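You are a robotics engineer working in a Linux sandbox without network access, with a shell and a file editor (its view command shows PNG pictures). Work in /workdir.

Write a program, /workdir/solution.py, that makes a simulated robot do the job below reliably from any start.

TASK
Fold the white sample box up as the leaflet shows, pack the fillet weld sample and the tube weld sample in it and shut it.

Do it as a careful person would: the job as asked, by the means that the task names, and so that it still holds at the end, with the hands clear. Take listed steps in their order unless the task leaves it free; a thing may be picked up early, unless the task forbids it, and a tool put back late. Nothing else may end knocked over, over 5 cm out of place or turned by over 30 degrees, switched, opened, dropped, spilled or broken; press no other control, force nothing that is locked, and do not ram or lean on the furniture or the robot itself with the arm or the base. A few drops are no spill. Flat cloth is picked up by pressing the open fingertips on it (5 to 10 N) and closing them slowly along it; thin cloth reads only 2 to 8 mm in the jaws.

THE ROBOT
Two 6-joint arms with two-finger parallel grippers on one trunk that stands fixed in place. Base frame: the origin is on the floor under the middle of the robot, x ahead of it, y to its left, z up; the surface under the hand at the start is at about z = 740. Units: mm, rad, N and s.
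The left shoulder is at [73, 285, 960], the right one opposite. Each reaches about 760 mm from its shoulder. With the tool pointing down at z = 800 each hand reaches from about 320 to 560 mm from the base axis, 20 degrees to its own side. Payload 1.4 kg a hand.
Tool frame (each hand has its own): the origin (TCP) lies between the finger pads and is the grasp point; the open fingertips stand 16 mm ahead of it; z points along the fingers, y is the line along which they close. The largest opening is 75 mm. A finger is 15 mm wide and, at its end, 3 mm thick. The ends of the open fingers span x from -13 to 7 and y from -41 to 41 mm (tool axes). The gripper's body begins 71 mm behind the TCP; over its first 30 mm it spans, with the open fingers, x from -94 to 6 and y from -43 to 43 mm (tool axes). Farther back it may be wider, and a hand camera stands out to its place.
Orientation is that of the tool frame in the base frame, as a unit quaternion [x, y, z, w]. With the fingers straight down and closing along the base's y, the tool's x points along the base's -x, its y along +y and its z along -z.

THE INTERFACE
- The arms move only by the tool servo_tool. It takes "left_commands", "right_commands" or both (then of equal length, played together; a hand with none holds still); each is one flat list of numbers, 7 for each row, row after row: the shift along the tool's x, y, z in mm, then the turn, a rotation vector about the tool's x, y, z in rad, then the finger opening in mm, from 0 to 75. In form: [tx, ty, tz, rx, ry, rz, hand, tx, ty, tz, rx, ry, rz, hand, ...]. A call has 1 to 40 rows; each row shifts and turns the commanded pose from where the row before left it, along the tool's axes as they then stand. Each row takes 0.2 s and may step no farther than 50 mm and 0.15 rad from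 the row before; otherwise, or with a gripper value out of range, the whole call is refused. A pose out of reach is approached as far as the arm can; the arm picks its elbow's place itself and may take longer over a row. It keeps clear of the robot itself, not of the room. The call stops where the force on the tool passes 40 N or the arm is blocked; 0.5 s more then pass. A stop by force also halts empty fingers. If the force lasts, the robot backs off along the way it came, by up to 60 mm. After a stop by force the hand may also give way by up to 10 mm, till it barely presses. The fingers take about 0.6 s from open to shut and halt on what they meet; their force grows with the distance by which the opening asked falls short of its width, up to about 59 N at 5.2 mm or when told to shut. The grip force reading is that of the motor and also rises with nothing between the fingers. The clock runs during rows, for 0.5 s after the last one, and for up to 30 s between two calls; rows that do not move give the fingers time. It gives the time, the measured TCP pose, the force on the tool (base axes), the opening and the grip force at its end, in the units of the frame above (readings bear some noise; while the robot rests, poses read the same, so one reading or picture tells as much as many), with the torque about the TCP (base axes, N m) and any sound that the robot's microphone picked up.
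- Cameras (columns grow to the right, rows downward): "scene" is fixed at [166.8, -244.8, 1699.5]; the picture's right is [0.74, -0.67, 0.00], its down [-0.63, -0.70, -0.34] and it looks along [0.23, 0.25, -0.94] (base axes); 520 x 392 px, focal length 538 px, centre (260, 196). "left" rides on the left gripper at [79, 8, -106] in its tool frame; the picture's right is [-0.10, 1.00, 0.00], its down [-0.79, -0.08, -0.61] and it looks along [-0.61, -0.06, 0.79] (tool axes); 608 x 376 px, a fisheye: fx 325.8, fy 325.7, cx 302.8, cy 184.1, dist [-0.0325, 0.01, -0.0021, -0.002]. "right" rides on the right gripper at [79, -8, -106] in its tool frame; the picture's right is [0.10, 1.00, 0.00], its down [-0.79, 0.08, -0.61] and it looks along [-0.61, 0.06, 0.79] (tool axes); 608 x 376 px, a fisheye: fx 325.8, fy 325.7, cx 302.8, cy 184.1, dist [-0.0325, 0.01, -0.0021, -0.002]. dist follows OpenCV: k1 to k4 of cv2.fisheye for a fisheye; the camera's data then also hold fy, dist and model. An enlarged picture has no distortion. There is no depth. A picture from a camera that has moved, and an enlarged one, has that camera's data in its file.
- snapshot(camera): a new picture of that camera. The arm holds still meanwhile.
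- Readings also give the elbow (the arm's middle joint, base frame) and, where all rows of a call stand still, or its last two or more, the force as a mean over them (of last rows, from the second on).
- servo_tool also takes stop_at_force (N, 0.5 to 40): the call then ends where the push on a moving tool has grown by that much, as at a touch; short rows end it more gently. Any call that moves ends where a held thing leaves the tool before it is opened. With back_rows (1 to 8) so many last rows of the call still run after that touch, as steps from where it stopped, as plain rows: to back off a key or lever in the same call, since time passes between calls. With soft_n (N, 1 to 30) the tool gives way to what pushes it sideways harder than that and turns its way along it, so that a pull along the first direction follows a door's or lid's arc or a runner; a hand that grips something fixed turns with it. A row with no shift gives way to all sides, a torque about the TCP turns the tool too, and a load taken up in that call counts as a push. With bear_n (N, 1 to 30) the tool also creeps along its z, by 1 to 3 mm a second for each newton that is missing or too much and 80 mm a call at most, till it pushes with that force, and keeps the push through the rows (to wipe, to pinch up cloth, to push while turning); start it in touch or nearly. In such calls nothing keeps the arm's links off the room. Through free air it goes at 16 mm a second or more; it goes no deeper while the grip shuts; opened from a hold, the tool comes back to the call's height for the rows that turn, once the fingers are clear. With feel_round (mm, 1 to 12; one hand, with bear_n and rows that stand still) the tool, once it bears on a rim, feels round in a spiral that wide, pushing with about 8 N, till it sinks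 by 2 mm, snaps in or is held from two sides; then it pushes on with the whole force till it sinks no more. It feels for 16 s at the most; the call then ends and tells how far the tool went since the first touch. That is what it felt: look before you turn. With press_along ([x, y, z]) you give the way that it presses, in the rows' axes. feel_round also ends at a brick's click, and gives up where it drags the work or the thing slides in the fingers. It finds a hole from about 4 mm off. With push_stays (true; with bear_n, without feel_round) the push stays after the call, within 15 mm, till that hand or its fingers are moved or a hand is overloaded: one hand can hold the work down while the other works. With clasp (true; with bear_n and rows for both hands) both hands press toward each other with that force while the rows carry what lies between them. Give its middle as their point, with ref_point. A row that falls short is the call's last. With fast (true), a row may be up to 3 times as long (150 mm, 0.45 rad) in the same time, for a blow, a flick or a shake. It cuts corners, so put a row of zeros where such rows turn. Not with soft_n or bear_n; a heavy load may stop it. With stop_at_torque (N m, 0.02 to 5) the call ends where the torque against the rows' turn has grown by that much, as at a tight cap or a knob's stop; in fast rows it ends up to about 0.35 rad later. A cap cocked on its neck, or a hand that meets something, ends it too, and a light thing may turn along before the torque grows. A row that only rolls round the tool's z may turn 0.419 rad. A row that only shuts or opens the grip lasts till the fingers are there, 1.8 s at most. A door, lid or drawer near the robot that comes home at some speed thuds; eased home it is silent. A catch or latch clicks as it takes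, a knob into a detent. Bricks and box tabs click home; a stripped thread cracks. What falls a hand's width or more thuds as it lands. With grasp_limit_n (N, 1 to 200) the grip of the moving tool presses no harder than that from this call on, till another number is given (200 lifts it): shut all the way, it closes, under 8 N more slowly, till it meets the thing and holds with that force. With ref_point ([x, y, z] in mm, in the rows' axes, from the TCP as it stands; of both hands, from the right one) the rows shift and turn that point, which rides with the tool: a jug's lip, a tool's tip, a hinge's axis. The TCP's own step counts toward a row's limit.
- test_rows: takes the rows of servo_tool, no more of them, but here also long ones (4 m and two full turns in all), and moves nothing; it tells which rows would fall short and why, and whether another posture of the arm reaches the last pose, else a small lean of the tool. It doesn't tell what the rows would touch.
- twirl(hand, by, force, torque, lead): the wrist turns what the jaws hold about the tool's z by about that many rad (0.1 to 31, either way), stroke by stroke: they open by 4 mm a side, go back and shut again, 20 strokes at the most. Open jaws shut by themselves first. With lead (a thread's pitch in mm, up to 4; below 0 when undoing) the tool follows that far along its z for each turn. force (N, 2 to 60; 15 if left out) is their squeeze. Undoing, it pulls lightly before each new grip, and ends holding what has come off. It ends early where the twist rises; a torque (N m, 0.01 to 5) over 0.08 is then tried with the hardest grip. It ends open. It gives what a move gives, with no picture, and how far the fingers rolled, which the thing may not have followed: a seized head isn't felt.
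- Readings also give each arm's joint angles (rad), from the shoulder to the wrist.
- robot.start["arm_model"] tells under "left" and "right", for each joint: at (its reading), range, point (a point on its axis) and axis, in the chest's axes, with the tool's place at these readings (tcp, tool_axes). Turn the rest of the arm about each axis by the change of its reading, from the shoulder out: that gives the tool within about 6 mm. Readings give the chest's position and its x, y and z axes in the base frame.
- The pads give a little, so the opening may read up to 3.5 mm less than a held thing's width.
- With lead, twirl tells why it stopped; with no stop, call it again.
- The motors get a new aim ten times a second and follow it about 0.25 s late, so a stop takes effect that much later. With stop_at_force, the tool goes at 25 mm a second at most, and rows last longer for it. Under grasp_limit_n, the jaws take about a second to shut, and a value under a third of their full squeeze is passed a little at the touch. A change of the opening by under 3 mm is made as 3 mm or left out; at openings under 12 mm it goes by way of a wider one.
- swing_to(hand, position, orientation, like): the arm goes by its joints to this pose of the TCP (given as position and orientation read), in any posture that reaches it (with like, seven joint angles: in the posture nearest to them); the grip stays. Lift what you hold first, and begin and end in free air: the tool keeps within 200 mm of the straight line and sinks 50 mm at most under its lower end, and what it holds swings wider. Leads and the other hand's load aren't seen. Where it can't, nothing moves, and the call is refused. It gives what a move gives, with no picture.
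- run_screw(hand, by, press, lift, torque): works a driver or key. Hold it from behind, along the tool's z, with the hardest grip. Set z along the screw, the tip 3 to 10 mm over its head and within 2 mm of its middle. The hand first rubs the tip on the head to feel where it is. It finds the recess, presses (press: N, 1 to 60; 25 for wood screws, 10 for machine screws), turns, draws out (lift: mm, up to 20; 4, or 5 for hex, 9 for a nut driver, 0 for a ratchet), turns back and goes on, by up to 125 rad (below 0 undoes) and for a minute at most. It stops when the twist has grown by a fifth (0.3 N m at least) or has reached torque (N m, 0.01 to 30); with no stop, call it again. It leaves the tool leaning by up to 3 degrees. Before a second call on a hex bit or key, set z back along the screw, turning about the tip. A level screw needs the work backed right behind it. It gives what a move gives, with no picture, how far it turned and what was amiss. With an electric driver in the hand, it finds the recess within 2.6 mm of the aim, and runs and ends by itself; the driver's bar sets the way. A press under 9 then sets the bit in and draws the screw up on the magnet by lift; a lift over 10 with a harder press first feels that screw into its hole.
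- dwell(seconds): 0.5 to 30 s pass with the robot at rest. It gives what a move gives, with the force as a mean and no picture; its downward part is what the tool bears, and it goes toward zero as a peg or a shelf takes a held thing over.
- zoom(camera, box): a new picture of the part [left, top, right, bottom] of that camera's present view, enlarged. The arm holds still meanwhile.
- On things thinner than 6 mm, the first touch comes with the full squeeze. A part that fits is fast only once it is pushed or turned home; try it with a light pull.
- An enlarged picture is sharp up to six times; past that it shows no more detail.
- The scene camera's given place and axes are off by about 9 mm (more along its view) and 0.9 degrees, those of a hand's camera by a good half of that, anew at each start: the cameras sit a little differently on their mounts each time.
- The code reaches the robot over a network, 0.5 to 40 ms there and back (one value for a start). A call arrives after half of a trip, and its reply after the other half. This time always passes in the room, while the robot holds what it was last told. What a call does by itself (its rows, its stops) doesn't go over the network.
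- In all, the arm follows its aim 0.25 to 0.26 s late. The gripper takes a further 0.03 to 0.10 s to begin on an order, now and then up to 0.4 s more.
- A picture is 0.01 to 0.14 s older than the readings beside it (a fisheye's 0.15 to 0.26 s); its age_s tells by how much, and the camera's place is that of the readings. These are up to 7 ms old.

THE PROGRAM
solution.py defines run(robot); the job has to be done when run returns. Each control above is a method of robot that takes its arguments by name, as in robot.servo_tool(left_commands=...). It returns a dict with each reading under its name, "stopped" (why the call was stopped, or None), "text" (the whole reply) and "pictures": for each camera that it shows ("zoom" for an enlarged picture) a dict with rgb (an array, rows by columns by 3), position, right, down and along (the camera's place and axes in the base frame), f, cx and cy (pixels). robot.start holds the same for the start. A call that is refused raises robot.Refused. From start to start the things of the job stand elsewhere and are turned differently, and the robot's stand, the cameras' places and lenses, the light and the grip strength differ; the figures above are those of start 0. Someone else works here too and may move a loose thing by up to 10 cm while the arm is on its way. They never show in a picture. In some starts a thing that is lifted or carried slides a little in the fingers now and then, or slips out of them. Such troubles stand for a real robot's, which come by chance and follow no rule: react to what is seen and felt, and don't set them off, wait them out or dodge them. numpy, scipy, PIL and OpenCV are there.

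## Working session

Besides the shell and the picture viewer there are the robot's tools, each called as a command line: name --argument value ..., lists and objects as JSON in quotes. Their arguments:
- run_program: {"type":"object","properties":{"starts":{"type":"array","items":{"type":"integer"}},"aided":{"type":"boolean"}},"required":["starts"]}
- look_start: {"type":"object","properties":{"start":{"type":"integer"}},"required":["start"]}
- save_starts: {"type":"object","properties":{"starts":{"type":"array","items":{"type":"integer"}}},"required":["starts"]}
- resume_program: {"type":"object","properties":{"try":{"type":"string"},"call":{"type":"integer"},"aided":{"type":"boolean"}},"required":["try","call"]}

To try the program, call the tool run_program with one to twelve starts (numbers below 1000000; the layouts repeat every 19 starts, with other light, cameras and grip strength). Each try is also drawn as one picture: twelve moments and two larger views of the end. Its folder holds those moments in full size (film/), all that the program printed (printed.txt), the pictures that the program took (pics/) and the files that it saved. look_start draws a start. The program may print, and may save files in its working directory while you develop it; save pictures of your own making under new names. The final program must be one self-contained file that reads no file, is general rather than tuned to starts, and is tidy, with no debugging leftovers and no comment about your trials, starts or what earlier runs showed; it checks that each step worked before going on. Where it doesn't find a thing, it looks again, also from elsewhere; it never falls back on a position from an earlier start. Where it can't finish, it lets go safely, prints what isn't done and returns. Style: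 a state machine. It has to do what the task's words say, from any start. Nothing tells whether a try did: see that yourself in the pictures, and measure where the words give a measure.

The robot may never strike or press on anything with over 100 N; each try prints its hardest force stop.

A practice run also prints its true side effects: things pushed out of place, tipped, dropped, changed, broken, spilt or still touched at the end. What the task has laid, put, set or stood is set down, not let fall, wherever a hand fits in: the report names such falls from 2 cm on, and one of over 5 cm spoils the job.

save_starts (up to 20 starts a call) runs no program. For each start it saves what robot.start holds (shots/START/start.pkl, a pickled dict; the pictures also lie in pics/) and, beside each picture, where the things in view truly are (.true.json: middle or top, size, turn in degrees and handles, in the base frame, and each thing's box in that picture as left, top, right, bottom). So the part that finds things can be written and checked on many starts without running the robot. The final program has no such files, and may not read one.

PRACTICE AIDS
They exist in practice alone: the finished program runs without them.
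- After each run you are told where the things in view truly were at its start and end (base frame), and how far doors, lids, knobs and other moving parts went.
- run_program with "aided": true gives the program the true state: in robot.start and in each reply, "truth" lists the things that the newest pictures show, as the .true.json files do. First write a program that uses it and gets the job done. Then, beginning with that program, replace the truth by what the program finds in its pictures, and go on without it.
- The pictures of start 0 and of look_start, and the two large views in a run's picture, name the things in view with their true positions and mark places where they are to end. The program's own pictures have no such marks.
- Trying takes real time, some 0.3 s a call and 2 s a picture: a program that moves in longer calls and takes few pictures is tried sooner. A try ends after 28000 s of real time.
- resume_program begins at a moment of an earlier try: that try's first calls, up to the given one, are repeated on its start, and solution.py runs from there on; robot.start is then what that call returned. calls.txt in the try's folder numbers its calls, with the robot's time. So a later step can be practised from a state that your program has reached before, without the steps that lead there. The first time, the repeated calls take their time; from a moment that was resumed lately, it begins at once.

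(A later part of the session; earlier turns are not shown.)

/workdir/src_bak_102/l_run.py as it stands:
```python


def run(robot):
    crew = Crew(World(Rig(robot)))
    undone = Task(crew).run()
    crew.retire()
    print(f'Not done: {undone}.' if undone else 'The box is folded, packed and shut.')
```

```bash
cd /workdir && cat src/k_task.py src/l_run.py && cat src/dev.py
```

```text
MOST_TRIES = collections.defaultdict(lambda: 6, survey=7, inspect=150, pack=10)
MOST_MISHAPS = 5  # In a row.


class Task:
    """The state machine: each state is a method, and the next one follows from what was last seen."""

    def __init__(self, crew):
        self.crew, self.world, self.rig = crew, crew.world, crew.rig
        self.tries, self.put_off = collections.Counter(), set()
        self.locked, self.checked = False, False

    def next_state(self):
        if not self.world.found:
            return self.survey,
        if self.world.unclear:
            return self.inspect,
        due = self.due()
        return next((state for state in due if state not in self.put_off), (self.survey,)) if due else None

    def due(self):
        """The states that could come next, in the leaflet's order."""
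        world, angles = self.world, self.world.angles
        turned = angles['back'] + angles['lid']
        if turned > 172:
            return [] if self.checked else [(self.check_lid,)]
        if turned > 30:
            return [(self.shut_lid,)]
        if sides := self.sides_due():
            return sides
        ears = self.ears_due()
        if not self.locked:
            return ears + self.front_due() * all(state[1] in BACK_EARS for state in ears)
        if len(world.packed) < len(KINDS):
            return ears + [(self.pack,) if world.loose else (self.survey,)]
        flaps = [(self.fold, flap) for flap, least in ((WINGS[0], 84), (WINGS[1], 84), (TUCK, 60))
                 if angles[flap.crease] < least - 2 * self.tries[self.fold, flap]]
        return ears + flaps or [(self.raise_lid,) if lid_corner(angles)[2] < 22 else (self.shut_lid,)]

    def sides_due(self):
        angles, states = self.world.angles, []
        for side in SIDES:
            bare = max(angles[ear] for ear in side.panels[1:]) < 20
            if angles[side.crease] < (88 - 2 * self.tries[self.fold_side, side] if bare else 65):
                states.append((self.fold_side, side))
        return states

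    def ears_due(self):
        angles, states = self.world.angles, []
        for ear in BACK_EARS + FRONT_EARS * (not self.locked):
            if angles[ear.name] < 42:
                states.append((self.turn_ear, ear))
            elif angles[ear.name] < 87 - self.tries[self.squash_ear, ear]:
                states.append((self.squash_ear, ear))
        return states

    def front_due(self):
        angles = self.world.angles
        if angles['front'] < 15:
            return [(self.fold, FRONT)]
        return [(self.nudge, side) for side in SIDES if angles[side.crease] < 85
                and self.tries[self.nudge, side] <= self.tries[self.roll_front,]] + [(self.roll_front,)]

    def survey(self):
        """Looks the table over with the fixed camera and with both hands, and the box from near by."""
        crew, world = self.crew, self.world
        crew.release()
        if self.tries[self.survey,] > 1 and not world.found:
            world.nudged(60.0, 20.0)
        for hand in HANDS:
            crew.withdraw(hand)
        self.glance('scene')
        for hand in HANDS:
            for T in LOOKOUTS[hand]:
                rows = crew.route(hand, T, 75.0)[1]
                if rows:
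                    crew.follow(hand, rows)
                    self.glance(hand)
            if world.found:
                any(crew.looks(hand, here=False))
            self.glance('scene')
            crew.withdraw(hand)
        world.table.wall_in(np.array([ROOT * [1, SIDE[hand], 1] for hand in HANDS] + [T[:3, 3] for T in STANDBY.values()]))

    def glance(self, camera):
        self.world.look(camera)
        if self.world.found:
            self.world.spot(camera, survey=True)

    def inspect(self):
        self.crew.inspect(self.crew.worker)
        if self.world.loose:
            self.world.spot(self.crew.worker)

    def fold(self, flap):
        start = self.world.angles[flap.crease]
        if math.radians(start) * flap.places[0][1] < 12:
            done = lift(self.crew, flap.lift_job())
        else:
            done = push(self.crew, flap.push_job(start))
        self.world.expect(flap.crease, rest_after(flap.top) if done else start, 30.0)
        if flap is FRONT:
            for crease in ('top', 'inner'):
                self.world.bent(crease, 2.0)
        return done

    def fold_side(self, side):
        if self.fold(side):
            for ear in side.panels[1:]:
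                self.world.expect(ear, -25.0, 20.0)

    def nudge(self, side):
        play(self.crew, side.nudge_job(self.world.angles[side.crease]))
        self.world.bent(side.crease, 4.0)

    def turn_ear(self, ear):
        play(self.crew, ear.turn_job(self.world.angles))
        self.world.expect(ear.name, 60.0, 30.0)
        self.world.bent(ear.wall, 3.0)

    def squash_ear(self, ear):
        squash(self.crew, ear.squash_job(self.world.angles))
        self.world.expect(ear.name, 90.0, 30.0)
        self.world.bent(ear.wall, 3.0)

    def roll_front(self):
        world, angles = self.world, self.world.angles
        self.locked = roll(self.crew, roll_job(angles['front'], angles['top'] + angles['inner']))
        if self.locked:
            for crease, angle in zip(ROLL, (90.0, 86.0, 94.0, 90.0, 90.0)):
                world.expect(crease, angle, 1.5)
        else:
            for crease, angle in zip(ROLL, (52.0, 45.0, 45.0)):
                world.expect(crease, angle, 30.0)
        for side in SIDES:
            world.expect(side.crease, *(89.5, 0.5) if self.locked else (angles[side.crease], 4.0))

    def pack(self):
        crew, world = self.crew, self.world
        crew.release()
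        thing = min(world.loose[:len(KINDS) - len(world.packed)], key=lambda thing: KINDS.index(thing.kind))
        if world.in_box(thing):
            self.stow(thing)
        elif plan := plan_carry(crew, thing):
            self.fetch(thing, plan)
        elif (place := packing_place(crew, thing)) is not None:
            crew.shunt(place)
        else:
            raise NoRoom(f'no hand can pack the {thing.kind.name}')

    def stow(self, thing):
        """Makes sure of a sample that has slipped from the fingers into the box, and slides it clear of the walls."""
        crew, world = self.crew, self.world
        seen = sight(crew, crew.nearer_hand(), thing)
        world.loose = [other for other in world.loose if not world.in_box(other)]
        if seen and world.in_box(seen) and not world.counted(seen):
            inside = seen.moved(inv(world.box))
            if np.linalg.norm(crowding(inside)) < 1 or self.tries[self.pack,] == MOST_TRIES['pack']:
                world.packed.append(inside)
            else:
                play(crew, slide_job(inside))
                crew.release()
                seek(crew, crew.worker, world.box[:3, 3])

    def fetch(self, thing, plan):
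        crew, world, hand = self.crew, self.world, plan.hand
        crew.withdraw(OTHER[hand])
        crew.travel(hand, hovering(thing.T @ plan.pick, SIGHT_HEIGHT), PICK_OPENING)
        there, seen = self.rig.goal[hand], sight(crew, hand, thing)
        if seen and np.linalg.norm(Sample(thing.kind, seen.T).points() - thing.points(), axis=1).max() > 25:
            return
        world.loose = [other for other in world.loose if other.distance(seen or thing) > 1]
        if seen is None:
            return
        if self.rig.goal[hand] is not there:
            crew.travel(hand, hovering(seen.T @ plan.pick, SIGHT_HEIGHT), PICK_OPENING)
        if carry(crew, seen, plan):
            world.packed.append(Sample(seen.kind, plan.berth))
            lying = sight(crew, hand, world.packed[-1].moved(world.box))
            if lying and lying.distance(world.packed[-1].moved(world.box)) < 40:
                world.packed[-1].T = inv(world.box) @ lying.T
        else:
            seek(crew, hand, world.tool(hand)[:3, 3] * [1, 1, 0] + TABLE * UP)

    def raise_lid(self):
        lift(self.crew, raise_job())
        for crease in ('back', 'lid'):
            self.world.expect(crease, 5.0, 30.0)

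    def shut_lid(self):
        crew, world = self.crew, self.world
        world.gaping = False
        inside = shut(crew, close_job(world.angles['back'], world.angles['lid']))
        for crease in LID_PANELS[2:]:
            world.expect(crease, 88.0 if inside else world.angles[crease], 1.5)
        world.nudged(10.0, 3.0)
        for crease in ('back', 'lid'):
            world.expect(crease, 90.0 if inside else 50.0, 100.0)
        for hand in (crew.worker, OTHER[crew.worker]):
            crew.withdraw(hand)
        world.look('scene')

    def check_lid(self):
        """Looks down on the box from two places: an open one has much the same outline, but shows the samples."""
        crew, world, clear = self.crew, self.world, 0
        crew.worker = crew.nearer_hand()
        for fits in crew.looks(crew.worker, apply(world.box, RIM * UP), here=False):
            if any(world.in_box(thing) for thing in world.spot(crew.worker)):
                world.gaping = True
                for crease in ('back', 'lid'):
                    world.expect(crease, 20.0, 100.0)
                break
            if (clear := clear + fits) == 2:
                break
        self.checked = clear > 0 and not world.gaping and world.angles['back'] + world.angles['lid'] > 172

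    def undone(self):
        parts = (('folding the box', self.locked), ('packing the samples', len(self.world.packed) == len(KINDS)), ('shutting the lid', self.checked))
        return [part for part, done in parts if not done]

    def step(self, action, *things):
        action(*things)

    def run(self):
        """Goes from state to state; returns what kept it from finishing, or None."""
        mishaps = []
        while state := self.next_state():
            name = state[0].__name__
            self.tries[state] += 1
            if self.tries[state] > MOST_TRIES[name] or len(mishaps) > MOST_MISHAPS:
                return f'{name.replace("_", " ")} failed' + ''.join(f' ({mishap})' for mishap in mishaps[-1:])
            try:
                self.step(*state)
                self.crew.worked = []
                if name != 'inspect':
                    mishaps, self.put_off = [], set()
            except NoRoom as trouble:
                mishaps.append(trouble)
                self.tries[state] -= 1
                self.put_off.add(state)
            except (Trouble, self.rig.robot.Refused, ValueError) as trouble:
                mishaps.append(trouble)
                self.crew.back_off()
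        return None


def run(robot):
    task = Task(Crew(World(Rig(robot))))
    try:
        hindrance = task.run()
    finally:
        task.crew.retire()
    print(f'Not done: {", ".join(task.undone())}; {hindrance}.' if hindrance else 'The box is folded, packed and shut.')


import pickle, time as _time
_f = open('log.txt', 'w')
np.set_printoptions(precision=1, suppress=True, linewidth=200)
X, Y = np.eye(3)[:2]
EARS = BACK_EARS + FRONT_EARS
def log(*a):
    print(*a, file=_f, flush=True)
def truth(reply):
    return {t['name'].replace('white sample box ', ''): t for t in reply.get('truth', [])}
TN={'side+':'right side','side-':'left side','back ear+':'right back ear','back ear-':'left back ear','front ear+':'right front ear','front ear-':'left front ear','front':'front wall','top':'wall top','inner':'inner wall','back':'back wall','lid':'lid','wing+':'right lid wing','wing-':'left lid wing','flap':'lid flap'}
SHORT={'side+':'S+','side-':'S-','back ear+':'be+','back ear-':'be-','front ear+':'fe+','front ear-':'fe-','front':'F','top':'T','inner':'I','back':'B','lid':'L','wing+':'w+','wing-':'w-','flap':'fl'}
def true_angles(reply):
    th = truth(reply)
    return {k: th[v]['now'] for k, v in TN.items() if v in th}
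_last = {}
def angles(reply, full=False):
    b = truth(reply).get('white sample box', {}); A = true_angles(reply)
    if b: A['box'] = (*b['centre'], b['yaw'], b['tilt'])
    out = ' '.join('%s=%s' % (SHORT.get(k, k), '%.0f' % v if k != 'box' else ','.join('%d' % u for u in v)) for k, v in A.items()
                   if (v != _last.get(k) if k == 'box' else abs(v - (0 if full else _last.get(k, 0))) > 0.9))
    for k, v in A.items():
        if k == 'box' or abs(v - _last.get(k, 0)) > 0.9: _last[k] = v
    return out
def state_of(w):
    d = {k: v for k, v in w.__dict__.items() if k not in ('rig', 'views', 'belief', 'table', 'loose', 'packed')}
    d.update(belief=dict(w.belief.__dict__), table=dict(w.table.__dict__), loose=[(KINDS.index(s.kind), s.T, s.score) for s in w.loose], packed=[(KINDS.index(s.kind), s.T) for s in w.packed])
    return copy.deepcopy(d)
def set_state(w, d):
    d = copy.deepcopy(d); w.belief.__dict__.update(d.pop('belief')); w.table.__dict__.update(d.pop('table', {}))
    for k in ('loose', 'packed'): d[k] = [Sample(KINDS[i], *T) for i, *T in d[k]]
    d.pop('fixed', 0); w.__dict__.update(d)
def errors(w, reply):
    b = truth(reply).get('white sample box')
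    e = {k: w.angles[k] - v for k, v in true_angles(reply).items()}
    return ('err %s' % (w.belief.x[:3] * [1, 1, 57.3] - [*b['centre'][:2], b['yaw']]).round().astype(int) if b else 'box %s' % (w.belief.x[:3] * [1, 1, 57.3]).round()) + ''.join(
        ' %s%+.0f' % (SHORT[k], v) for k, v in e.items() if abs(v) > 2.5 and w.doubt(k) < 2.5) + ''.join(' %s?' % SHORT[k] for k in w.unclear)
_look = World.look
def _l(w, name):
    rig = w.rig; before = state_of(w); before.pop('table'); snap = rig.snap; got = []
    rig.snap = lambda n: got.append(snap(n)) or got[0]
    t = _time.process_time()
    try: ok = _look(w, name)
    finally: del rig.snap
    pickle.dump(dict(cam=name, pic=got[0], at=dict(rig.at), width=dict(rig.width), truth=truth(rig.reply), state=before), open('d%03d_%s.pkl' % (rig.robot.n, name), 'wb'))
    log('  look', rig.robot.n, name[0], ('%.2f/%d' % (w.belief.share, w.belief.seen.sum()) if ok else 'FAIL'), errors(w, rig.reply), '%.0fs' % (_time.process_time() - t) * (_time.process_time() - t > 3))
    return ok
World.look = _l
_spot = World.spot
def _sp(w, name, survey=False):
    found = _spot(w, name, survey); th = {n: t for n, t in truth(w.rig.reply).items() if 'weld sample' in n}; out = ''
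    for s in found:
        n = min(th, key=lambda n: np.linalg.norm(th[n]['centre'][:2] - s.T[:2, 3]), default=None)
        out += ' %s/%s %s %.0f' % (s.kind.name[:3], n[:3], (s.T[:2, 3] - th[n]['centre'][:2]).round().astype(int), (math.degrees(math.atan2(s.T[1, 0], s.T[0, 0])) - th[n]['yaw'] + 90) % 180 - 90) if n else ' %s %s' % (s.kind.name[:3], s.T[:2, 3].round())
    if found: log('  look   spot', out, '| loose', len(w.loose))
    return found
World.spot = _sp
def zoom_at(w, P, half=45):
    c = w.rig.scene_data
    d = np.asarray(P) - c['position']; u = c['cx'] + c['f'] * (d @ c['right']) / (d @ c['along']); v = c['cy'] + c['f'] * (d @ c['down']) / (d @ c['along'])
    half = half * c['f'] / np.linalg.norm(d)
    u = np.clip(u, half, 520 - half); v = np.clip(v, half * .75, 392 - half * .75)
    return w.rig.zoom('scene', [u - half, v - half * .75, u + half, v + half * .75])
def shot(w, P=(0, 0, 30), half=170):
    zoom_at(w, apply(w.box, P), half)
def sync(w):
    for k, v in true_angles(w.rig.reply).items(): w.expect(k, v, 1.0)
class Rec:
    def __init__(self, robot, n=0):
        self.r, self.n, self.start, self.Refused, self.t = robot, n, robot.start, robot.Refused, 0
    def __getattr__(self, name):
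        f = getattr(self.r, name)
        def call(**k):
            out = f(**k); self.n += 1; self.t = out.get('time_s', self.t)
            odd = [l for l in out['text'].split('\n') if not l.startswith(('time_s', 'left_', 'right_', 'chest', 'left joints allow', 'right joints allow', 'truth', 'picture', 'stops so far', 'head pan')) and l.strip()]
            if name not in ('snapshot', 'zoom', 'test_rows') and (out.get('stopped') or odd): log('   !! call', self.n, name, out.get('stopped'), '::', ' | '.join(odd)[:300])
            if name == 'test_rows' and 'would fall short' in out['text']: log('   ?? call', self.n, ' | '.join(l for l in out['text'].split('\n') if 'short' in l)[:260])
            return out
        return call
def key_of(state):
    return (state[0].__name__,) + tuple(getattr(t, 'name', None) or t.crease for t in state[1:])
def ckpt(task, name=None):
    c, w, rig = task.crew, task.world, task.rig
    d = dict(n=rig.robot.n, rig={k: v for k, v in rig.__dict__.items() if k not in ('robot', 'reply')}, hold=c.hold and vars(c.hold), crew=(c.worker, c.worked), made=c.made, w=state_of(w),
             views={n: (dict(vars(v.cam)), v.read) for n, v in w.views.items()}, task={k: v for k, v in vars(task).items() if k not in ('crew', 'world', 'rig', 'tries', 'put_off')}, tries={key_of(k): v for k, v in task.tries.items()})
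    pickle.dump(d, open('ck_%s.pkl' % (name or rig.robot.n), 'wb'))
def restore(robot, path):
    """path: 'run_start/call', e.g. '070_start3/120'"""
    import glob
    run, name = path.split('/')
    d = pickle.load(open(glob.glob('/workdir/runs/%s*/ck_%s.pkl' % (run, name))[0], 'rb'))
    rig = Rig.__new__(Rig); rig.__dict__.update(d['rig']); rig.robot = Rec(robot, d['n']); rig.reply = robot.start
    w = World(rig); set_state(w, d['w']); c = Crew(w); c.worker, c.worked = d['crew']; c.made.update(d.get('made', {})); task = Task(c); vars(task).update(d['task'])
    for n, (cam, read) in d['views'].items():
        k = Camera.__new__(Camera); vars(k).update(cam); w.views[n] = View(n, k, read)
    things = {getattr(t, 'name', None) or t.crease: t for t in EARS + SIDES + WINGS + [FRONT, TUCK]}
    for k, v in d['tries'].items():
        if hasattr(task, k[0]): task.tries[(getattr(task, k[0]),) + tuple(things[n] for n in k[1:])] = v
    if d['hold']: c.hold = Hold(None, None, -23.0 * UP, 0.0); c.hold.__dict__.update(d['hold'])
    return task, c, w, rig
def begin(robot):
    rig = Rig(Rec(robot)); rig.scene_data = {k: v for k, v in robot.start['pictures']['scene'].items() if k != 'rgb'}; w = World(rig); c = Crew(w)
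    return Task(c), c, w, rig
def tip(w, h, tag='', finger=0):
    rig = w.rig; R = w.box[:3, :3]
    log(tag, h[0], 'tip', apply(inv(w.box) @ w.tool(h), TIP + [0, finger * rig.width[h] / 2, -.5]), 'w %.0f' % rig.width[h], 'miss', (rig.miss(h) @ R).round().astype(int), 'felt', (rig.felt(h) @ R).round().astype(int), '|', angles(rig.reply))
def tell(c, s):
    T = s.ways[2].T; h = c.hold
    return '%s z%s x%s ' % (s.hand[0], (T[:3, 2] * 10).round().astype(int), (T[:3, 0] * 10).round().astype(int)) + ('hold %s z%s' % (apply(h.T, TIP)[:2].round().astype(int), (h.T[:3, 2] * 10).round().astype(int)) if h else '')
def guard(f):
    def run(robot):
        try: f(robot)
        except Exception:
            import traceback; log(traceback.format_exc()[-700:])
    return run
def wrap_method(cls, name, before=None, after=None):
    f = getattr(cls, name)
    def g(self, *a, **k):
        if before: before(self, *a)
        r = f(self, *a, **k)
        if after: after(self, r, *a)
        return r
    setattr(cls, name, g)
VERBOSE, LOUD = [False], set()
wrap_method(Crew, 'drag', lambda c, p: log(' DRAG', p * [1, 1, 57.3]), lambda c, r, p: log('  ->', angles(c.rig.reply)))
wrap_method(Crew, 'shunt', lambda c, p: log(' SHUNT', p * [1, 1, 57.3]), lambda c, r, p: log('  ->', angles(c.rig.reply)))
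wrap_method(Crew, 'perform', None, lambda c, r, h, ways: VERBOSE[0] and tip(c.world, h, '   .'))
wrap_method(Crew, 'together', None, lambda c, r, ways: VERBOSE[0] and [tip(c.world, h, '   &') for h in ways])
_prepare = Crew.prepare
def _pr(self, job):
    v, VERBOSE[0] = VERBOSE[0], False
    s = _prepare(self, job); log(' job', self.rig.robot.n, tell(self, s), 'margin %d' % job.margin * (job.margin > 0)); VERBOSE[0] = v
    return s
Crew.prepare = _pr
def _step(self, action, *things):
    name = action.__name__
    if name != 'inspect':
        ckpt(self); log('STATE', self.rig.robot.n, 't%d cpu%d' % (self.rig.robot.t, _time.process_time()), *key_of((action, *things)))
    VERBOSE[0] = name in LOUD or 'all' in LOUD
    try: action(*things)
    except Trouble as t:
        log(' TROUBLE', self.rig.robot.n, t); raise
    finally: VERBOSE[0] = False
    if name == 'inspect':
        w = self.world
        log('  =', angles(self.rig.reply) if 'truth' in self.rig.reply else '', '| est', ' '.join('%s=%.0f' % (SHORT[k], v) for k, v in w.angles.items() if abs(v - _est.get(k, 0)) > 2)); _est.update(w.angles)
_est = {}
Task.step = _step

def pad(c, h, way):
    return '%s' % (-c.lack(h, way)).round().astype(int)
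_take_round = take_round
def take_round(crew, hand, rise, up, press, back):
    a = angles(crew.rig.reply); crew.guide(hand, rise); b = angles(crew.rig.reply); l = pad(crew, hand, rise[-1]) if rise else ''
    crew.perform(hand, up); n = crew.rig.robot.n; crew.press(hand, press)
    log('   under:', a, '| rise', l, b, '| top', pad(crew, hand, up[-1]) if up else '', 'presses %d' % (crew.rig.robot.n - n) * bool(press), angles(crew.rig.reply)); crew.perform(hand, back)

def stepwise(c, cam='scene'):
    """play every stop on its own and log it"""
    perform = Crew.perform
    def one(self, h, ways, **k):
        if not VERBOSE[0]: return perform(self, h, ways, **k)
        for way in ways:
            VERBOSE[0] = False; perform(self, h, [way], **k); VERBOSE[0] = True
            log('   .', h[0], apply(inv(self.world.box) @ self.world.tool(h), TIP).round().astype(int), 'off', pad(self, h, way), 'push', way.push.round(), angles(self.rig.reply))
    Crew.perform = one
    prepare = Crew.prepare
    def pr(self, job):
        s = prepare(self, job); self.rig.snap(cam); log('   sees', angles(self.rig.reply, True)); return s
    Crew.prepare = pr
```

resume_program --try "runs/106_start26" --call 35 --aided true

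```text
start 26: the program ran to its end; ended at 63 s after 23 calls; force stops 0; side effects: sample box is still touched; picture: runs/108_start26/film.png
truly, at the start (base frame, mm): white sample box middle [388.0, 127.0, 741.0], turned -6.0 degrees; fillet weld sample middle [502.0, -119.0, 749.0], turned -79.0 degrees; white sample box inside top [388.0, 129.0, 743.0], turned -6.0 degrees; tube weld sample middle [623.0, -99.0, 751.0], turned 14.0 degrees; white sample box inner wall middle [371.0, -47.0, 741.0], turned to -0.0 degrees (shut 90.0, open 0.0); white sample box wall top middle [374.0, -16.0, 741.0], turned to -0.0 degrees (shut 90.0, open 0.0); white sample box front wall middle [377.0, 17.0, 741.0], turned to -0.0 degrees (shut 90.0, open 0.0); white sample box left front ear middle [272.0, 30.0, 741.0], turned to -0.0 degrees (shut 90.0, open 0.0); white sample box left side middle [283.0, 137.0, 741.0], turned to -0.0 degrees (shut 90.0, open 0.0); white sample box right front ear middle [482.0, 9.0, 741.0], turned to -0.0 degrees (shut 90.0, open 0.0); white sample box left back ear middle [294.0, 244.0, 741.0], turned to 0.0 degrees (shut 90.0, open 0.0); white sample box back wall middle [399.0, 237.0, 741.0], turned to -0.0 degrees (shut 90.0, open 0.0); white sample box right side middle [493.0, 116.0, 741.0], turned to -0.0 degrees (shut 90.0, open 0.0); white sample box left lid wing middle [316.0, 355.0, 741.0], turned to 0.0 degrees (shut 90.0, open 0.0); white sample box right back ear middle [504.0, 223.0, 741.0], turned to 0.0 degrees (shut 90.0, open 0.0); white sample box lid middle [410.0, 342.0, 741.0], turned to 0.0 degrees (shut 90.0, open 0.0)
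truly, at the end (base frame, mm): white sample box middle [388.0, 127.0, 741.0], turned -6.0 degrees; fillet weld sample middle [502.0, -119.0, 749.0], turned -79.0 degrees; white sample box inside top [388.0, 129.0, 743.0], turned -6.0 degrees; tube weld sample middle [623.0, -99.0, 751.0], turned 14.0 degrees; white sample box front wall middle [377.0, 17.0, 741.0], turned to 0.0 degrees (shut 90.0, open 0.0); white sample box left front ear middle [272.0, 30.0, 742.0], turned to 0.0 degrees (shut 90.0, open 0.0); white sample box right side middle [493.0, 116.0, 741.0], turned to -0.0 degrees (shut 90.0, open 0.0); white sample box left side middle [283.0, 137.0, 741.0], turned to 0.0 degrees (shut 90.0, open 0.0); white sample box wall top middle [374.0, -16.0, 742.0], turned to -0.0 degrees (shut 90.0, open 0.0); white sample box inner wall middle [371.0, -47.0, 742.0], turned to -0.0 degrees (shut 90.0, open 0.0); white sample box right back ear middle [504.0, 224.0, 742.0], turned to 0.0 degrees (shut 90.0, open 0.0); white sample box right front ear middle [482.0, 9.0, 742.0], turned to 0.0 degrees (shut 90.0, open 0.0); white sample box back wall middle [399.0, 237.0, 741.0], turned to 0.0 degrees (shut 90.0, open 0.0); white sample box left back ear middle [294.0, 245.0, 742.0], turned to 0.0 degrees (shut 90.0, open 0.0); white sample box right lid wing middle [504.0, 336.0, 742.0], turned to -0.0 degrees (shut 90.0, open 0.0); white sample box lid middle [410.0, 342.0, 742.0], turned to -0.0 degrees (shut 90.0, open 0.0)
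truly, parts that move: white sample box inner wall turns from 90 (shut) to 0 (open) degrees: -0 at the start, -0 to -0 on the way, -0 at the end; white sample box wall top turns from 90 (shut) to 0 (open) degrees: -0 at the start, -0 to -0 on the way, -0 at the end; white sample box front wall turns from 90 (shut) to 0 (open) degrees: -0 at the start, -0 to -0 on the way, 0 at the end; white sample box left front ear turns from 90 (shut) to 0 (open) degrees: -0 at the start, -0 to -0 on the way, 0 at the end; white sample box left side turns from 90 (shut) to 0 (open) degrees: -0 at the start, -0 to -0 on the way, 0 at the end; white sample box right front ear turns from 90 (shut) to 0 (open) degrees: -0 at the start, -0 to -0 on the way, 0 at the end; white sample box left back ear turns from 90 (shut) to 0 (open) degrees: 0 at the start, 0 to 0 on the way, 0 at the end; white sample box back wall turns from 90 (shut) to 0 (open) degrees: -0 at the start, -0 to -0 on the way, 0 at the end
```

```bash
cd /workdir && cat src/g_crew.py
```

```text
OTHER = {'left': 'right', 'right': 'left'}
STANDBY = {h: pose(aim(-UP, [0, 1, 0]), [290, 330 * SIDE[h], 950]) for h in HANDS}
LOOKOUTS = {h: [pose(about(CROSSWISE, -tilt) @ aim(-UP, CROSSWISE), (x, y * SIDE[h], z))
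                for x, y, z, tilt in ((290, 330, 990, 0), (320, 130, 990, 0), (400, 260, 1060, 22))] for h in HANDS}
VIEW_DISTANCE = 125.0
HOLD_FORCE, DRAG_FORCE, TABLE_GRIP = 23.0, 8.0, 0.42
GUIDE_GAIN = np.array([0.12, 0.12, 0.35])  # N / mm
EASY, DRAG_COST = 20.0, 5.0
BETWEEN_ARMS = np.array([380.0, 0.0])
PLACES = np.array([(x, y, math.radians(yaw)) for x in range(300, 501, 25) for y in range(-175, 246, 35) for yaw in range(-60, 61, 15)])
STEPS = np.array([(x, y, math.radians(yaw)) for x in range(-60, 61, 15) for y in range(-60, 61, 20) for yaw in (-8, 0, 8)])
DRAG_SPOTS = [(0, 0, 0), (30, 40, 0.5), (-30, 40, 0.5), (30, -40, 0.5), (-30, -40, 0.5)]
ROLL = ['front', 'top', 'inner', 'front ear+', 'front ear-']
FINGER_END = np.array([(x, y, z) for z, back, thick in ((16, -13, 3.2), (-8, -24, 9), (-24, -39, 16)) for x in (back, 7) for y in (0, thick)], float)


def finger_at(place, R, opening=0.0, finger=0):
    """The tool pose that puts the end of one finger's pad (finger 1 or -1, or 0 for between them) at a place."""
    return pose(R, place - R @ (TIP + [0, finger * opening / 2, -0.5]))


def against(place, normal, R, opening, finger, gap=0.0):
    """The tool pose at which a finger (0: both, shut), its end as high as a place, stands a gap off a steep plane there."""
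    T = finger_at(place, R, opening, finger)
    hull = np.vstack([(FINGER_END + [0, opening / 2, 0]) * [1, s, 1] for s in ((finger,) if finger else (1, -1))])
    away = normal * [1, 1, 0] / (1 - normal[2] ** 2)
    return pose(p=away * (gap - dot(apply(T, hull) - place, normal).min())) @ T


def holding_turns():
    """Orientations for a shut hand that presses down, and what each costs."""
    turns, costs = [], []
    for lean in (0, 18, 32, 45):
        for toward in np.arange(0, 360, 30) if lean else (0,):
            for roll in np.radians(np.arange(0, 360, 30)):
                turns.append(about(level(math.radians(toward)), lean) @ aim(-UP, level(roll)))
                costs.append((lean / 22) ** 2)
    return np.array(turns), np.array(costs)


HOLD_TURNS, HOLD_COSTS = holding_turns()


def hovering(T, height, along=0.4):
    """A pose drawn back till it is this much higher: straight up (along = 0), along its fingers (1) or in between."""
    back = (1 - along) * UP - along * T[..., :3, 2]
    T = T.copy()
    T[..., :3, 3] += back * height / back[..., 2:]
    return T


def hover(opening):
    """How high over a hold a hand comes and goes, and how far along its fingers."""
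    return (50, 1.0) if opening else (70, 0.0)


def raised(hand, T, height):
    """A pose lifted to a height over the table, and drawn toward the arm's root as far as its reach demands."""
    T = pose(p=(0, 0, max(0, TABLE + height - T[2, 3]))) @ T
    home = unit((ROOT * [1, SIDE[hand], 1] - T[:3, 3]) * [1, 1, 0])
    for _ in range(4):
        T = pose(p=home * max(0, 20 - joints_for(hand, T)[1])) @ T
    return T


def remoteness(places, place):
    """How far the box's ends move between places, roughly."""
    return np.linalg.norm((places - place) * [1, 1, 170], axis=-1)


def detours(hand, start, goal):
    """Poses to pass through between two others, the plainest first."""
    yield []
    pairs = [[raised(hand, T, height) for T in (start, goal)] for height in (130, 190, 260)]
    yield from pairs
    yield from ([a, STANDBY[hand], b] for a, b in pairs)
    ends = joints_for(hand, np.array([start, goal, STANDBY[hand]]))[0]
    dice = np.random.default_rng(0)
    for k in range(60):
        q = dice.dirichlet([1, 1, 0.7]) @ ends + dice.normal(0, [0.2, 0.15, 0.15, 0.25, 0.25, 0.5])
        middle = raised(hand, arm_at(hand, np.clip(q, JOINT_LOW + 0.3, JOINT_HIGH - 0.3))[0], 110)
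        yield [pairs[0][0]] * (k % 2) + [middle] + [pairs[0][1]] * (k // 2 % 2)


def joint_path(hand, stops):
    """Tool poses, a row apart, on the way by the joints from stop to stop."""
    q = []
    for a, b in zip(stops, stops[1:]):
        T = arm_at(hand, np.linspace(a, b, 9))[0]
        shift = np.linalg.norm(np.diff(T[:, :3, 3], axis=0), axis=1).max()
        turn = np.linalg.norm(rotvec(np.swapaxes(T[:-1, :3, :3], 1, 2) @ T[1:, :3, :3]), axis=1).max()
        q += list(np.linspace(a, b, 1 + math.ceil(8 * max(shift / 36, turn / 0.12, 1e-3)))[1:])
    return arm_at(hand, np.array(q))[0]


class Stroke:
    """One way of doing a move: a hand, a cost, and its phases, lists of stops in the box frame from above the work to clear of it."""

    def __init__(self, hand, cost, *phases):
        self.hand, self.cost, self.phases = hand, cost, phases
        self.ways = [way for phase in phases for way in phase]
        self.style = (hand, *np.round(self.ways[0].T[:3, :3].ravel(), 1))

    def twist(self, pivots):
        """The most that the stroke twists the box about each of these points (N mm)."""
        tips, pushes = np.array([apply(way.T, way.point) for way in self.ways]), np.array([way.push for way in self.ways])
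        return np.abs(cross(tips - pivots[:, None], pushes)[..., 2]).max(1)


class Holds:
    """Tool poses in the box frame at which a hand could hold the box, with their costs.

    The hand comes with its fingers this far open, shuts them and pushes; the panels that it touches are no obstacles.
    It must also have room when it is shifted by any of its later moves."""

    def __init__(self, T, cost, push, opening=0.0, touched=()):
        self.T, self.cost, self.push, self.opening, self.touched = np.array(T), np.array(cost), push, opening, list(touched)
        self.later = []


def pressing(spots, push=-HOLD_FORCE * UP, height=CARD + 1, turns=slice(None)):
    """Shut fingertips on the card at one of these spots (x, y, cost)."""
    T = [pose(R, (x, y, height) - R @ TIP) for x, y, _ in spots for R in HOLD_TURNS[turns]]
    return Holds(T, [spot[2] + cost for spot in spots for cost in HOLD_COSTS[turns]], push, 0.0, ROLL * (height > 20))


def pinching(angles, walls, alongs, force):
    """The fingers on both faces of one of these standing walls, at one of these places along it."""
    frames, T, costs = panel_poses(angles), [], []
    for wall, finger, along, (slant, cost) in itertools.product(walls, (1, -1), alongs, both_ways((14, 0.5), (28, 1.5), (42, 3.5))):
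        point, axis = (np.array([*v, 0.0]) for v in PANELS[wall][1:3])
        out = cross(UP, axis)
        place = point + 38 * out + along * np.abs(axis) + 3.3 * (wall == 'front') * UP
        T.append(frames[wall] @ finger_at(place, about(UP, slant) @ aim(-out, finger * UP)))
        costs.append(cost + abs(along - alongs[0]) / 60)
    return Holds(T, costs, -force * UP, 44.0, list(walls) + ROLL * ('front' in walls))


class Job:
    """Strokes that would each do a move, the ways to hold the box meanwhile, the panels touched and the angles passed."""

    def __init__(self, strokes, holds, worked, sweep=()):
        self.strokes, self.holds, self.worked, self.sweep = strokes, holds, worked, sweep
        self.margin, self.refused = 0.0, []
        work = np.mean([stroke.ways[len(stroke.ways) // 2].T[:2, 3] for stroke in strokes], 0)
        self.place = np.array([*(BETWEEN_ARMS - (work + holds.T[:, :2, 3].mean(0)) / 2), 0.0])


class Hold:
    """A hand that holds the box down; T is its true pose in the box frame, anchor its readings there."""

    def __init__(self, hand, T, push, opening):
        self.hand, self.T, self.push, self.opening, self.anchor = hand, T, push, opening, None

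    def over(self, height=None):
        usual, along = hover(self.opening)
        return hovering(self.T, height or usual, along)


class Crew:
    """Both hands at work on the box: one holds it down while the other makes strokes."""

    def __init__(self, world):
        self.world, self.rig = world, world.rig
        self.hold, self.worker, self.worked, self.made = None, 'right', [], collections.Counter()

    def poses(self, hand, ways):
        B = self.world.box
        return Poses(self.world, hand, B @ np.array([w.T for w in ways]), np.array([w.opening for w in ways], float),
                     np.array([w.push for w in ways]) @ B[:3, :3].T, np.array([w.point for w in ways]))

    def readings(self, hand, ways):
        B = self.world.box
        return [Way(self.world.reading_for(hand, B @ w.T), w.opening, B[:3, :3] @ w.push, w.pace, w.point) for w in ways]

    def card(self, but=(), **changes):
        """Points on the standing panels and on what is packed."""
        world = self.world
        return apply(world.box, np.vstack([card_points({**world.angles, **changes}, but)] + [thing.points() for thing in world.packed]))

    def price(self, job, stroke):
        """A stroke's cost; one that was made before gives way to others."""
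        return stroke.cost + 5 * self.made[job.worked[0], stroke.style]

    def free_holds(self, hand, holds, card):
        """The holds that are free of everything but the other hand: box poses, Poses, costs."""
        T, cost = holds.T, holds.cost + 6
        if self.hold and self.hold.hand == hand and np.array_equal(self.hold.push, holds.push):
            cost = cost - 6 * (np.abs(T - self.hold.T).max((1, 2)) < 1e-6)
        poses = Poses(self.world, hand, self.world.box @ T, holds.opening / 2, self.world.box[:3, :3] @ holds.push)
        poses.room = np.minimum.reduce([poses.room, self.world.table.depth(poses.T[:, :3, :3] @ TIP + poses.T[:, :3, 3]) - 25,
                                        3 * arm_room(self.world, hand, hovering(poses.T, *hover(holds.opening)))])
        keep = np.argsort(cost + tightness(poses.room))[:min(700, np.sum(poses.room > 0))]
        poses = poses.pick(keep)
        poses.room = np.minimum.reduce([poses.room, poses.gap_to(card, 4), poses.gap_to(self.world.clutter)])
        for shift in holds.later:
            poses.room = np.minimum(poses.room, Poses(self.world, hand, self.world.box @ pose(p=shift) @ T[keep], 0.0, NO_PUSH).room + 4)
        free = poses.room > 0
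        return T[keep][free], poses.pick(free), cost[keep][free]

    def choose(self, job):
        """The cost of the roomiest stroke for a job, the stroke, and a hold to go with it."""
        card = self.card(job.worked)
        ranked = []
        for stroke in job.strokes:
            poses = self.poses(stroke.hand, stroke.ways)
            room = poses.room.min()
            if room > 0:
                room = min(room, poses.gap_to(card, 8).min(), poses.gap_to(self.world.clutter).min())
            if room > 0:
                ranked.append((self.price(job, stroke) + tightness(room, job.margin), stroke, poses))
        best, holds = (np.inf, None, None), {}
        for own, stroke, poses in sorted(ranked, key=lambda entry: entry[0])[:14]:
            if own >= best[0]:
                break
            hand = OTHER[stroke.hand]
            if hand not in holds:
                swept = np.vstack([self.card(job.holds.touched, **angles) for angles in [{}, *job.sweep]])
                swept = swept[np.unique(swept.round(), axis=0, return_index=True)[1]]
                holds[hand] = self.free_holds(hand, job.holds, swept)
            T, held, cost = holds[hand]
            if len(T):
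                total = own + cost + (stroke.twist(T[:, :3, 3]) / 220) ** 2 + tightness(np.minimum(held.room, held.gap_from(poses)), job.margin)
                for style, refused in job.refused:
                    total += (4 + 12 * (style == stroke.style)) * np.exp(-np.linalg.norm((T - refused) * [60, 60, 60, 1], axis=(1, 2)) / 80)
                if total.min() < best[0]:
                    best = (total.min(), stroke, Hold(hand, T[total.argmin()], job.holds.push, job.holds.opening))
        return best

    def better_place(self, job, to_beat):
        """The place (x, y, turn) for the box that makes most room for a job, or None if none beats a cost."""
        world, home = self.world, self.world.belief.x[BOX].copy()
        if self.standing_walls():
            places = np.vstack([PLACES, home + STEPS])
        else:
            places = np.vstack([PLACES[PLACES[:, 2] == 0] + [0, 0, home[2]], home + STEPS[STEPS[:, 2] == 0]])
        effort = DRAG_COST + remoteness(places, home) / 40 + world.slide_cost(places)
        places, effort = places[np.isfinite(effort)], effort[np.isfinite(effort)]
        boxes, own = np.array([box_pose(place) for place in places]).reshape(-1, 1, 4, 4), np.full(len(places), np.inf)
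        for stroke in job.strokes:
            T = boxes @ np.array([w.T for w in stroke.ways[::3]])
            own = np.minimum(own, self.price(job, stroke) + tightness(arm_room(world, stroke.hand, T.reshape(-1, 4, 4)).reshape(T.shape[:2]).min(1)))
        hope = own + effort + remoteness(places, job.place) / 15
        best, tried = (to_beat, None), np.array([home])
        for k in np.argsort(hope):
            if len(tried) > (12 if best[0] < 35 else 30):
                break
            if own[k] + effort[k] + 6 < best[0] and remoteness(tried, places[k]).min() > 35:
                tried = np.vstack([tried, places[k]])
                world.belief.x[BOX] = places[k]
                best = min(best, (self.choose(job)[0] + effort[k], places[k]), key=lambda entry: entry[0])
        world.belief.x[BOX] = home
        return best[1]

    def standing_walls(self):
        return [name for name in ('side+', 'side-', 'front') if self.world.angles[name] > 70]

    def shunt(self, place):
        """Slides and turns the box over the table by a standing wall."""
        world, home, best = self.world, self.world.belief.x[BOX].copy(), (np.inf, None)
        self.release()
        boxes = np.array([box_pose(x) for x in np.linspace(home, place, 2 + int(remoteness(place, home) / 25))])
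        for hand, wall in itertools.product(HANDS, self.standing_walls()):
            holds = pinching(world.angles, [wall], (0, 30, -30), 1.0)
            card = self.card(holds.touched)
            for T, cost in zip(holds.T, holds.cost):
                hold = Hold(hand, T, holds.push, holds.opening)
                poses = Poses(world, hand, np.concatenate([boxes @ T, boxes[[0, -1]] @ hold.over()]), hold.opening, NO_PUSH)
                room = poses.room.min()
                if room > 0:
                    room = min(room, poses.pick([0]).gap_to(card, 8)[0], poses.gap_to(world.clutter).min())
                best = min(best, (cost + tightness(room), hold), key=lambda entry: entry[0])
        hold = best[1]
        if hold is None:
            if remoteness(place, home) < 50:
                raise Trouble('no hand can move the box')
            return self.shunt((home + place) / 2)
        if not self.take_hold(hold):
            return
        hand = hold.hand
        held = inv(world.tool(hand)) @ world.box
        self.rig.move(hand, *[Way(world.reading_for(hand, B @ inv(held)), 0.0, -UP, 14) for B in boxes[1:]], rest=2)
< truncated lines 285-298 >
...RCE * UP), self.card())
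            for part in (0.5, 1.0):
                later = Poses(world, hand, pose(p=part * shift) @ poses.T, 0.0, -DRAG_FORCE * UP + TABLE_GRIP * DRAG_FORCE * unit(shift))
                poses.room = np.minimum.reduce([poses.room, later.room, later.gap_to(world.clutter)])
            total = cost + tightness(poses.room)
            if len(T) and total.min() < best[0]:
                best = (total.min(), Hold(hand, T[total.argmin()], -DRAG_FORCE * UP, 0.0))
        hold = best[1]
        if hold is None:
            if np.linalg.norm(shift) < 50:
                raise Trouble('no hand can slide the box')
            return self.drag(place - shift / 2)
        if not self.take_hold(hold):
            return
        hand, start = hold.hand, world.tool(hold.hand)[:3, 3]
        way = world.reading_for(hand, pose(p=shift) @ world.tool(hand))
        pull = DRAG_FORCE * (TABLE_GRIP * unit(shift) - UP)
        self.rig.move(hand, Way(hold.anchor, 0.0, pull), Way(way, 0.0, pull, 12), rest=2)
        lack = np.clip(self.rig.miss(hand) @ unit(shift), 0, 30)
        self.rig.move(hand, Way(way, 0.0, pull + 0.12 * lack * unit(shift)), rest=3)
        hold.anchor = self.rig.at[hand].copy()
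        world.belief.x[:2] += (world.tool(hand)[:3, 3] - start)[:2]
        world.nudged(8.0, 5.0)
        self.let_go()
        self.inspect(hand)

    def release(self):
        if self.hold:
            self.withdraw(OTHER[self.hold.hand])
            self.let_go()

    def nearer_hand(self):
        return min(HANDS, key=lambda hand: np.linalg.norm(self.world.box[:3, 3] - STANDBY[hand][:3, 3]))

    def standing(self, hand):
        return Poses(self.world, hand, self.world.tool(hand, self.rig.goal[hand])[None], self.rig.opening[hand], self.rig.push[hand])

    def route(self, hand, goal, opening, escape=False):
        """The roomiest of a few ways through free air to a true pose: how much room it lacks, and its rows.

        An escape pays no heed to the card round the hand."""
        start, other = self.world.tool(hand, self.rig.goal[hand]), self.standing(OTHER[hand])
        card, foot, tight, asked = self.card()[:0 if escape else None], foot_error(hand, self.world.belief.x), [], 0
        for via in itertools.islice(detours(hand, start, goal), 3 * escape, None):
            stops, stretch = joints_for(hand, inv(foot) @ np.array([start] + via + [goal]))
            if stretch[1:].min() < 0:
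                continue
            path = foot @ joint_path(hand, stops)
            poses = Poses(self.world, hand, path, np.maximum(opening, self.rig.opening[hand] * (np.arange(len(path)) < 5)), NO_PUSH)
            room = np.minimum.reduce([poses.room, poses.gap_to(card), poses.gap_to(self.world.clutter), poses.gap_from(other) + 6,
                                      poses.true[:, :, 2].min(1) - TABLE])
            lack = (np.minimum(min(room[0], room[-1]) - 1, 18) - room).max()
            rows = [Way(T, opening) for T in arm_at(hand, poses.q)[0]]
            leaving = np.logical_and.accumulate(room <= 0)
            if np.any(room <= leaving * max(room[0] - 3, -15)):
                continue
            if lack > 0 or leaving[0]:
                tight.append((max(lack, 0) - room[leaving].sum(), rows))
            elif (asked := asked + 1) < 10 and self.rig.could_play({hand: rows}):
                return 0.0, rows
        tight.sort(key=lambda entry: entry[0])
        return next((entry for entry in tight[:6] if self.rig.could_play({hand: entry[1]})), (np.inf, None))

    def travel(self, hand, goal, opening):
        lack, rows = self.route(hand, goal, opening)
        if lack > 0 and not self.hold and goal is not STANDBY[hand]:
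            self.withdraw(OTHER[hand])
            lack, rows = self.route(hand, goal, opening)
        if rows is None and goal is STANDBY[hand]:
            rows = self.route(hand, goal, opening, escape=True)[1]
        if rows is None:
            raise NoWay(f'no free way for the {hand} hand')
        self.follow(hand, rows)

    def follow(self, hand, rows):
        stop = self.rig.play({hand: rows}, rest=2)
        if stop:
            raise Trouble(f'the {hand} hand was stopped on its way: {stop}')

    def withdraw(self, hand):
        if np.linalg.norm(self.world.tool(hand)[:3, 3] - STANDBY[hand][:3, 3]) > 25:
            self.travel(hand, STANDBY[hand], self.rig.opening[hand])

    def vantage(self, hand, target, creases, eyes):
        """The pose that shows a point and these creases best, from another place than any of these; None if there is none."""
        world = self.world
        T = np.array([pose(R, target - VIEW_DISTANCE * R[:, 2]) for R in HOLD_TURNS])
        poses = Poses(world, hand, T, self.rig.opening[hand], NO_PUSH)
        cost = HOLD_COSTS / 2 + np.abs(poses.q - self.rig.joints[hand]).max(1) + tightness(poses.room)
        poses, cost = poses.pick(np.argsort(cost)[:200]), np.sort(cost)[:200]
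        cost += tightness(np.minimum.reduce([poses.gap_to(self.card()), poses.gap_to(world.clutter), poses.gap_from(self.standing(OTHER[hand]))]))
        lenses, tried, best = poses.T[:, :3, :3] @ LENS + poses.T[:, :3, 3], [], (np.inf, None)
        for k in np.argsort(cost)[:np.isfinite(cost).sum()]:
            if len(tried) < 24 and all(np.linalg.norm(lenses[k] - eye) > gap for group, gap in ((eyes, 80), (tried, 45)) for eye in group):
                tried.append(lenses[k])
                best = min(best, (cost[k] - 4 * world.clarity(hand, poses.T[k], creases), poses.T[k]), key=lambda entry: entry[0])
        return best[1]

    def looks(self, hand, target=None, here=True):
        """Looks from where a hand is, then from one side after another, at a point or else at what is unclear of the box.

        Yields whether the box showed."""
        world, eyes = self.world, []
        if here:
            eyes.append(apply(world.tool(hand), LENS))
            yield world.look(hand)
        for _ in range(3):
            creases, frames = world.unclear, panel_poses(world.angles)
            middle = np.mean([apply(frames[name], PANEL_POINTS[name]).mean(0) for name in creases or ['base']], 0)
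            T = self.vantage(hand, apply(world.box, middle) if target is None else target, creases, eyes)
            if T is None:
                return
            eyes.append(apply(T, LENS))
            rows = self.route(hand, T, self.rig.opening[hand])[1]
            if rows:
                self.follow(hand, rows)
                yield world.look(hand)

    def inspect(self, hand):
        """Looks at the box till its place and its creases are clear, with the other hand too if need be."""
        world, shown = self.world, False
        for here in (True, False):
            if not here:
                self.release()
                self.withdraw(hand)
                hand = OTHER[hand]
            for fits in self.looks(hand, here=here):
                shown |= fits
                if shown and not world.unclear:
                    return
        if not shown:
            world.found = False
            raise Trouble('the box is not where it was')
        for crease in world.unclear:
            world.expect(crease, world.angles[crease], 2.4)

    def approach(self, hand, T, opening):
        """Brings a hand to a pose in the box frame; False if the box turns out not to be as it was thought to be."""
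        world, hold = self.world, self.hold
        before = world.belief.x[:17].copy()
        self.travel(hand, world.box @ T, opening)
        there = self.rig.goal[hand]
        self.inspect(hand)
        if remoteness(world.belief.x[BOX], before[BOX]) > 25 or np.abs(world.belief.x[ANGLES] - before[ANGLES]).max() > 12 or self.hold is not hold:
            return False
        if self.rig.goal[hand] is not there:
            self.travel(hand, world.box @ T, opening)
        return True

    def take_hold(self, hold):
        """False if the box has moved meanwhile."""
        hand, world, rig = hold.hand, self.world, self.rig
        self.withdraw(OTHER[hand])
        if not self.approach(hand, hold.over(), hold.opening):
            return False
        if hold.opening:
            self.perform(hand, [Way(hold.T, hold.opening, pace=12), Way(hold.T, 0.0, pace=6)], rest=3)
        else:
            self.perform(hand, [Way(hold.over(8), 0.0, pace=20), Way(hold.T, 0.0, -3 * UP, 4)])
        hold.anchor, self.hold = rig.at[hand].copy(), hold
        rig.move(hand, Way(hold.anchor, 0.0, world.box[:3, :3] @ hold.push))
        world.nudged(2.0, 0.8)
        return True

    def let_go(self):
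        if self.hold:
            hold, self.hold = self.hold, None
            self.rig.move(hold.hand, Way(hold.anchor, 0.0), Way(hold.anchor, hold.opening, pace=6), *self.readings(
                hold.hand, [Way(hold.over(8), pace=4), Way(hold.over(), pace=20)]))
            self.world.nudged(2.0, 0.8)

    def back_off(self):
        """After a mishap: lifts the free hand clear of the box, then the one that holds it."""
        world, rig, hold = self.world, self.rig, self.hold
        self.hold = None
        if hold and spare_reach(hold.hand, rig.at[hold.hand]) >= 2:
            rig.play({hold.hand: [Way(rig.at[hold.hand], 0.0, -10 * UP)] * 3})
        for hand in sorted(HANDS, key=lambda h: bool(hold) and h == hold.hand):
            T, opening = world.tool(hand), max(rig.width[hand], 24.0 * (rig.width[hand] > 1.5))
            rise = min(TABLE + 120 - T[2, 3], 90.0)
            for along in (0.4, 1.0, 0.0) if rise > 0 else ():
                rows = rig.track(hand, [Way(rig.at[hand], opening, pace=8), Way(world.reading_for(hand, hovering(T, rise, along)), pace=10)])
                if min(spare_reach(hand, row.T) for row in rows) >= 2 and rig.could_play({hand: rows}) and not rig.play({hand: rows}):
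                    break
            rows = self.route(hand, STANDBY[hand], opening)[1] if hold and hand != hold.hand else None
            if rows:
                rig.play({hand: rows})
        world.nudged(10.0, 4.0)
        for crease in self.worked:
            world.bent(crease, 20.0)
        self.worked = []

    def retire(self):
        """Lets go of the box and takes both hands away from it."""
        for _ in range(3):
            try:
                self.release()
                for hand in HANDS:
                    self.withdraw(hand)
                return
            except Trouble:
                self.back_off()

    def arrange(self, job):
        """Chooses a stroke, and has the box placed and held for it; None if the box has moved meanwhile."""
        cost, stroke, hold = self.choose(job)
        for _ in range(4):
            place = self.better_place(job, cost) if cost > EASY else None
            if place is None:
                break
            self.shunt(place) if self.standing_walls() else self.drag(place)
            cost, stroke, hold = self.choose(job)
        if stroke is None:
            raise NoRoom(f'no room to work on the {job.worked[0]}')
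        kept = self.hold and hold.hand == self.hold.hand and np.array_equal(hold.T, self.hold.T)
        if kept and np.linalg.norm(self.lack(hold.hand, hold)[:2]) < 14:
            return stroke
        self.release()
        return stroke if self.take_hold(hold) else None

    def prepare(self, job):
        """Brings a hand to the first stop of a stroke that the robot itself finds clear."""
        self.worked = []
        for _ in range(5):
            with contextlib.suppress(NoWay):
                stroke = self.arrange(job)
                if not stroke or not self.approach(stroke.hand, stroke.ways[0].T, stroke.ways[0].opening):
                    continue
                rows = self.rig.track(stroke.hand, self.readings(stroke.hand, stroke.ways))
                if min(spare_reach(stroke.hand, row.T) for row in rows) > 3 and self.rig.could_play(self.with_hold(stroke.hand, rows)):
                    self.worker, self.worked = stroke.hand, job.worked
                    self.made[job.worked[0], stroke.style] += 1
                    self.world.nudged(4.0, 1.5)
                    return stroke
                job.refused.append((stroke.style, self.hold.T))
            job.margin += 7
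        raise Trouble(f'the arms have no room at the {job.worked[0]}')

    def with_hold(self, hand, rows):
        """A hand's rows together with those in which the holding hand leans against its push."""
        if not self.hold or self.hold.hand == hand:
            return {hand: rows}
        push = self.world.box[:3, :3] @ self.hold.push
        return {hand: rows, self.hold.hand: [Way(self.hold.anchor, 0.0, push - 0.7 * row.push * [1, 1, 0]) for row in rows]}

    def perform(self, hand, ways, **options):
        """Plays stops given in the box frame."""
        stop = ways and self.rig.play(self.with_hold(hand, self.rig.track(hand, self.readings(hand, ways))), **options)
        if stop and stop != 'out of reach':
            raise Trouble(f'the {hand} hand was stopped at its work: {stop}')

    def together(self, ways):
        """Brings both hands to their stops at the same time."""
        stop = self.rig.play({hand: self.rig.track(hand, self.readings(hand, [way])) for hand, way in ways.items()})
        if stop:
            raise Trouble(f'the hands were stopped at their work: {stop}')

    def lack(self, hand, way):
        """How far the fingertips are from a stop, in the box frame."""
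        return apply(way.T, TIP) - apply(inv(self.world.box) @ self.world.tool(hand), TIP)

    def creep(self, hand, way, within=2.5):
        """Slides the fingertips over the table to a stop by force alone: a command far ahead of them would dig them in."""
        heading = unit(way.push * [1, 1, 0])
        for extra in np.arange(0, 3, 0.6):
            short = max(0.0, self.lack(hand, way) @ heading - 1.5)
            self.perform(hand, [Way(pose(p=-short * heading) @ way.T, way.opening, way.push + extra * (heading + 0.3 * UP), way.pace)])
            if self.lack(hand, way) @ heading < within:
                return True
        return False

    def press(self, hand, ways):
        """Dwells at stops of growing force till the fingertips are as low as they should be."""
        for way in ways:
            self.perform(hand, [way], rest=3)
            if self.lack(hand, way)[2] > -1:
                break

    def guide(self, hand, ways, within=6.0, most=5.0):
        """Plays stops one by one, pushing harder toward each till the fingertips are there; returns what the last one lacks."""
        extra = lack = np.zeros(3)
        for way in ways:
            for _ in range(3):
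                self.perform(hand, [Way(way.T, way.opening, way.push + extra, way.pace, way.point)])
                lack = self.lack(hand, way)
                extra = np.clip(extra + lack * GUIDE_GAIN, -most, most)
                if np.linalg.norm(lack) < within:
                    break
        return lack
```

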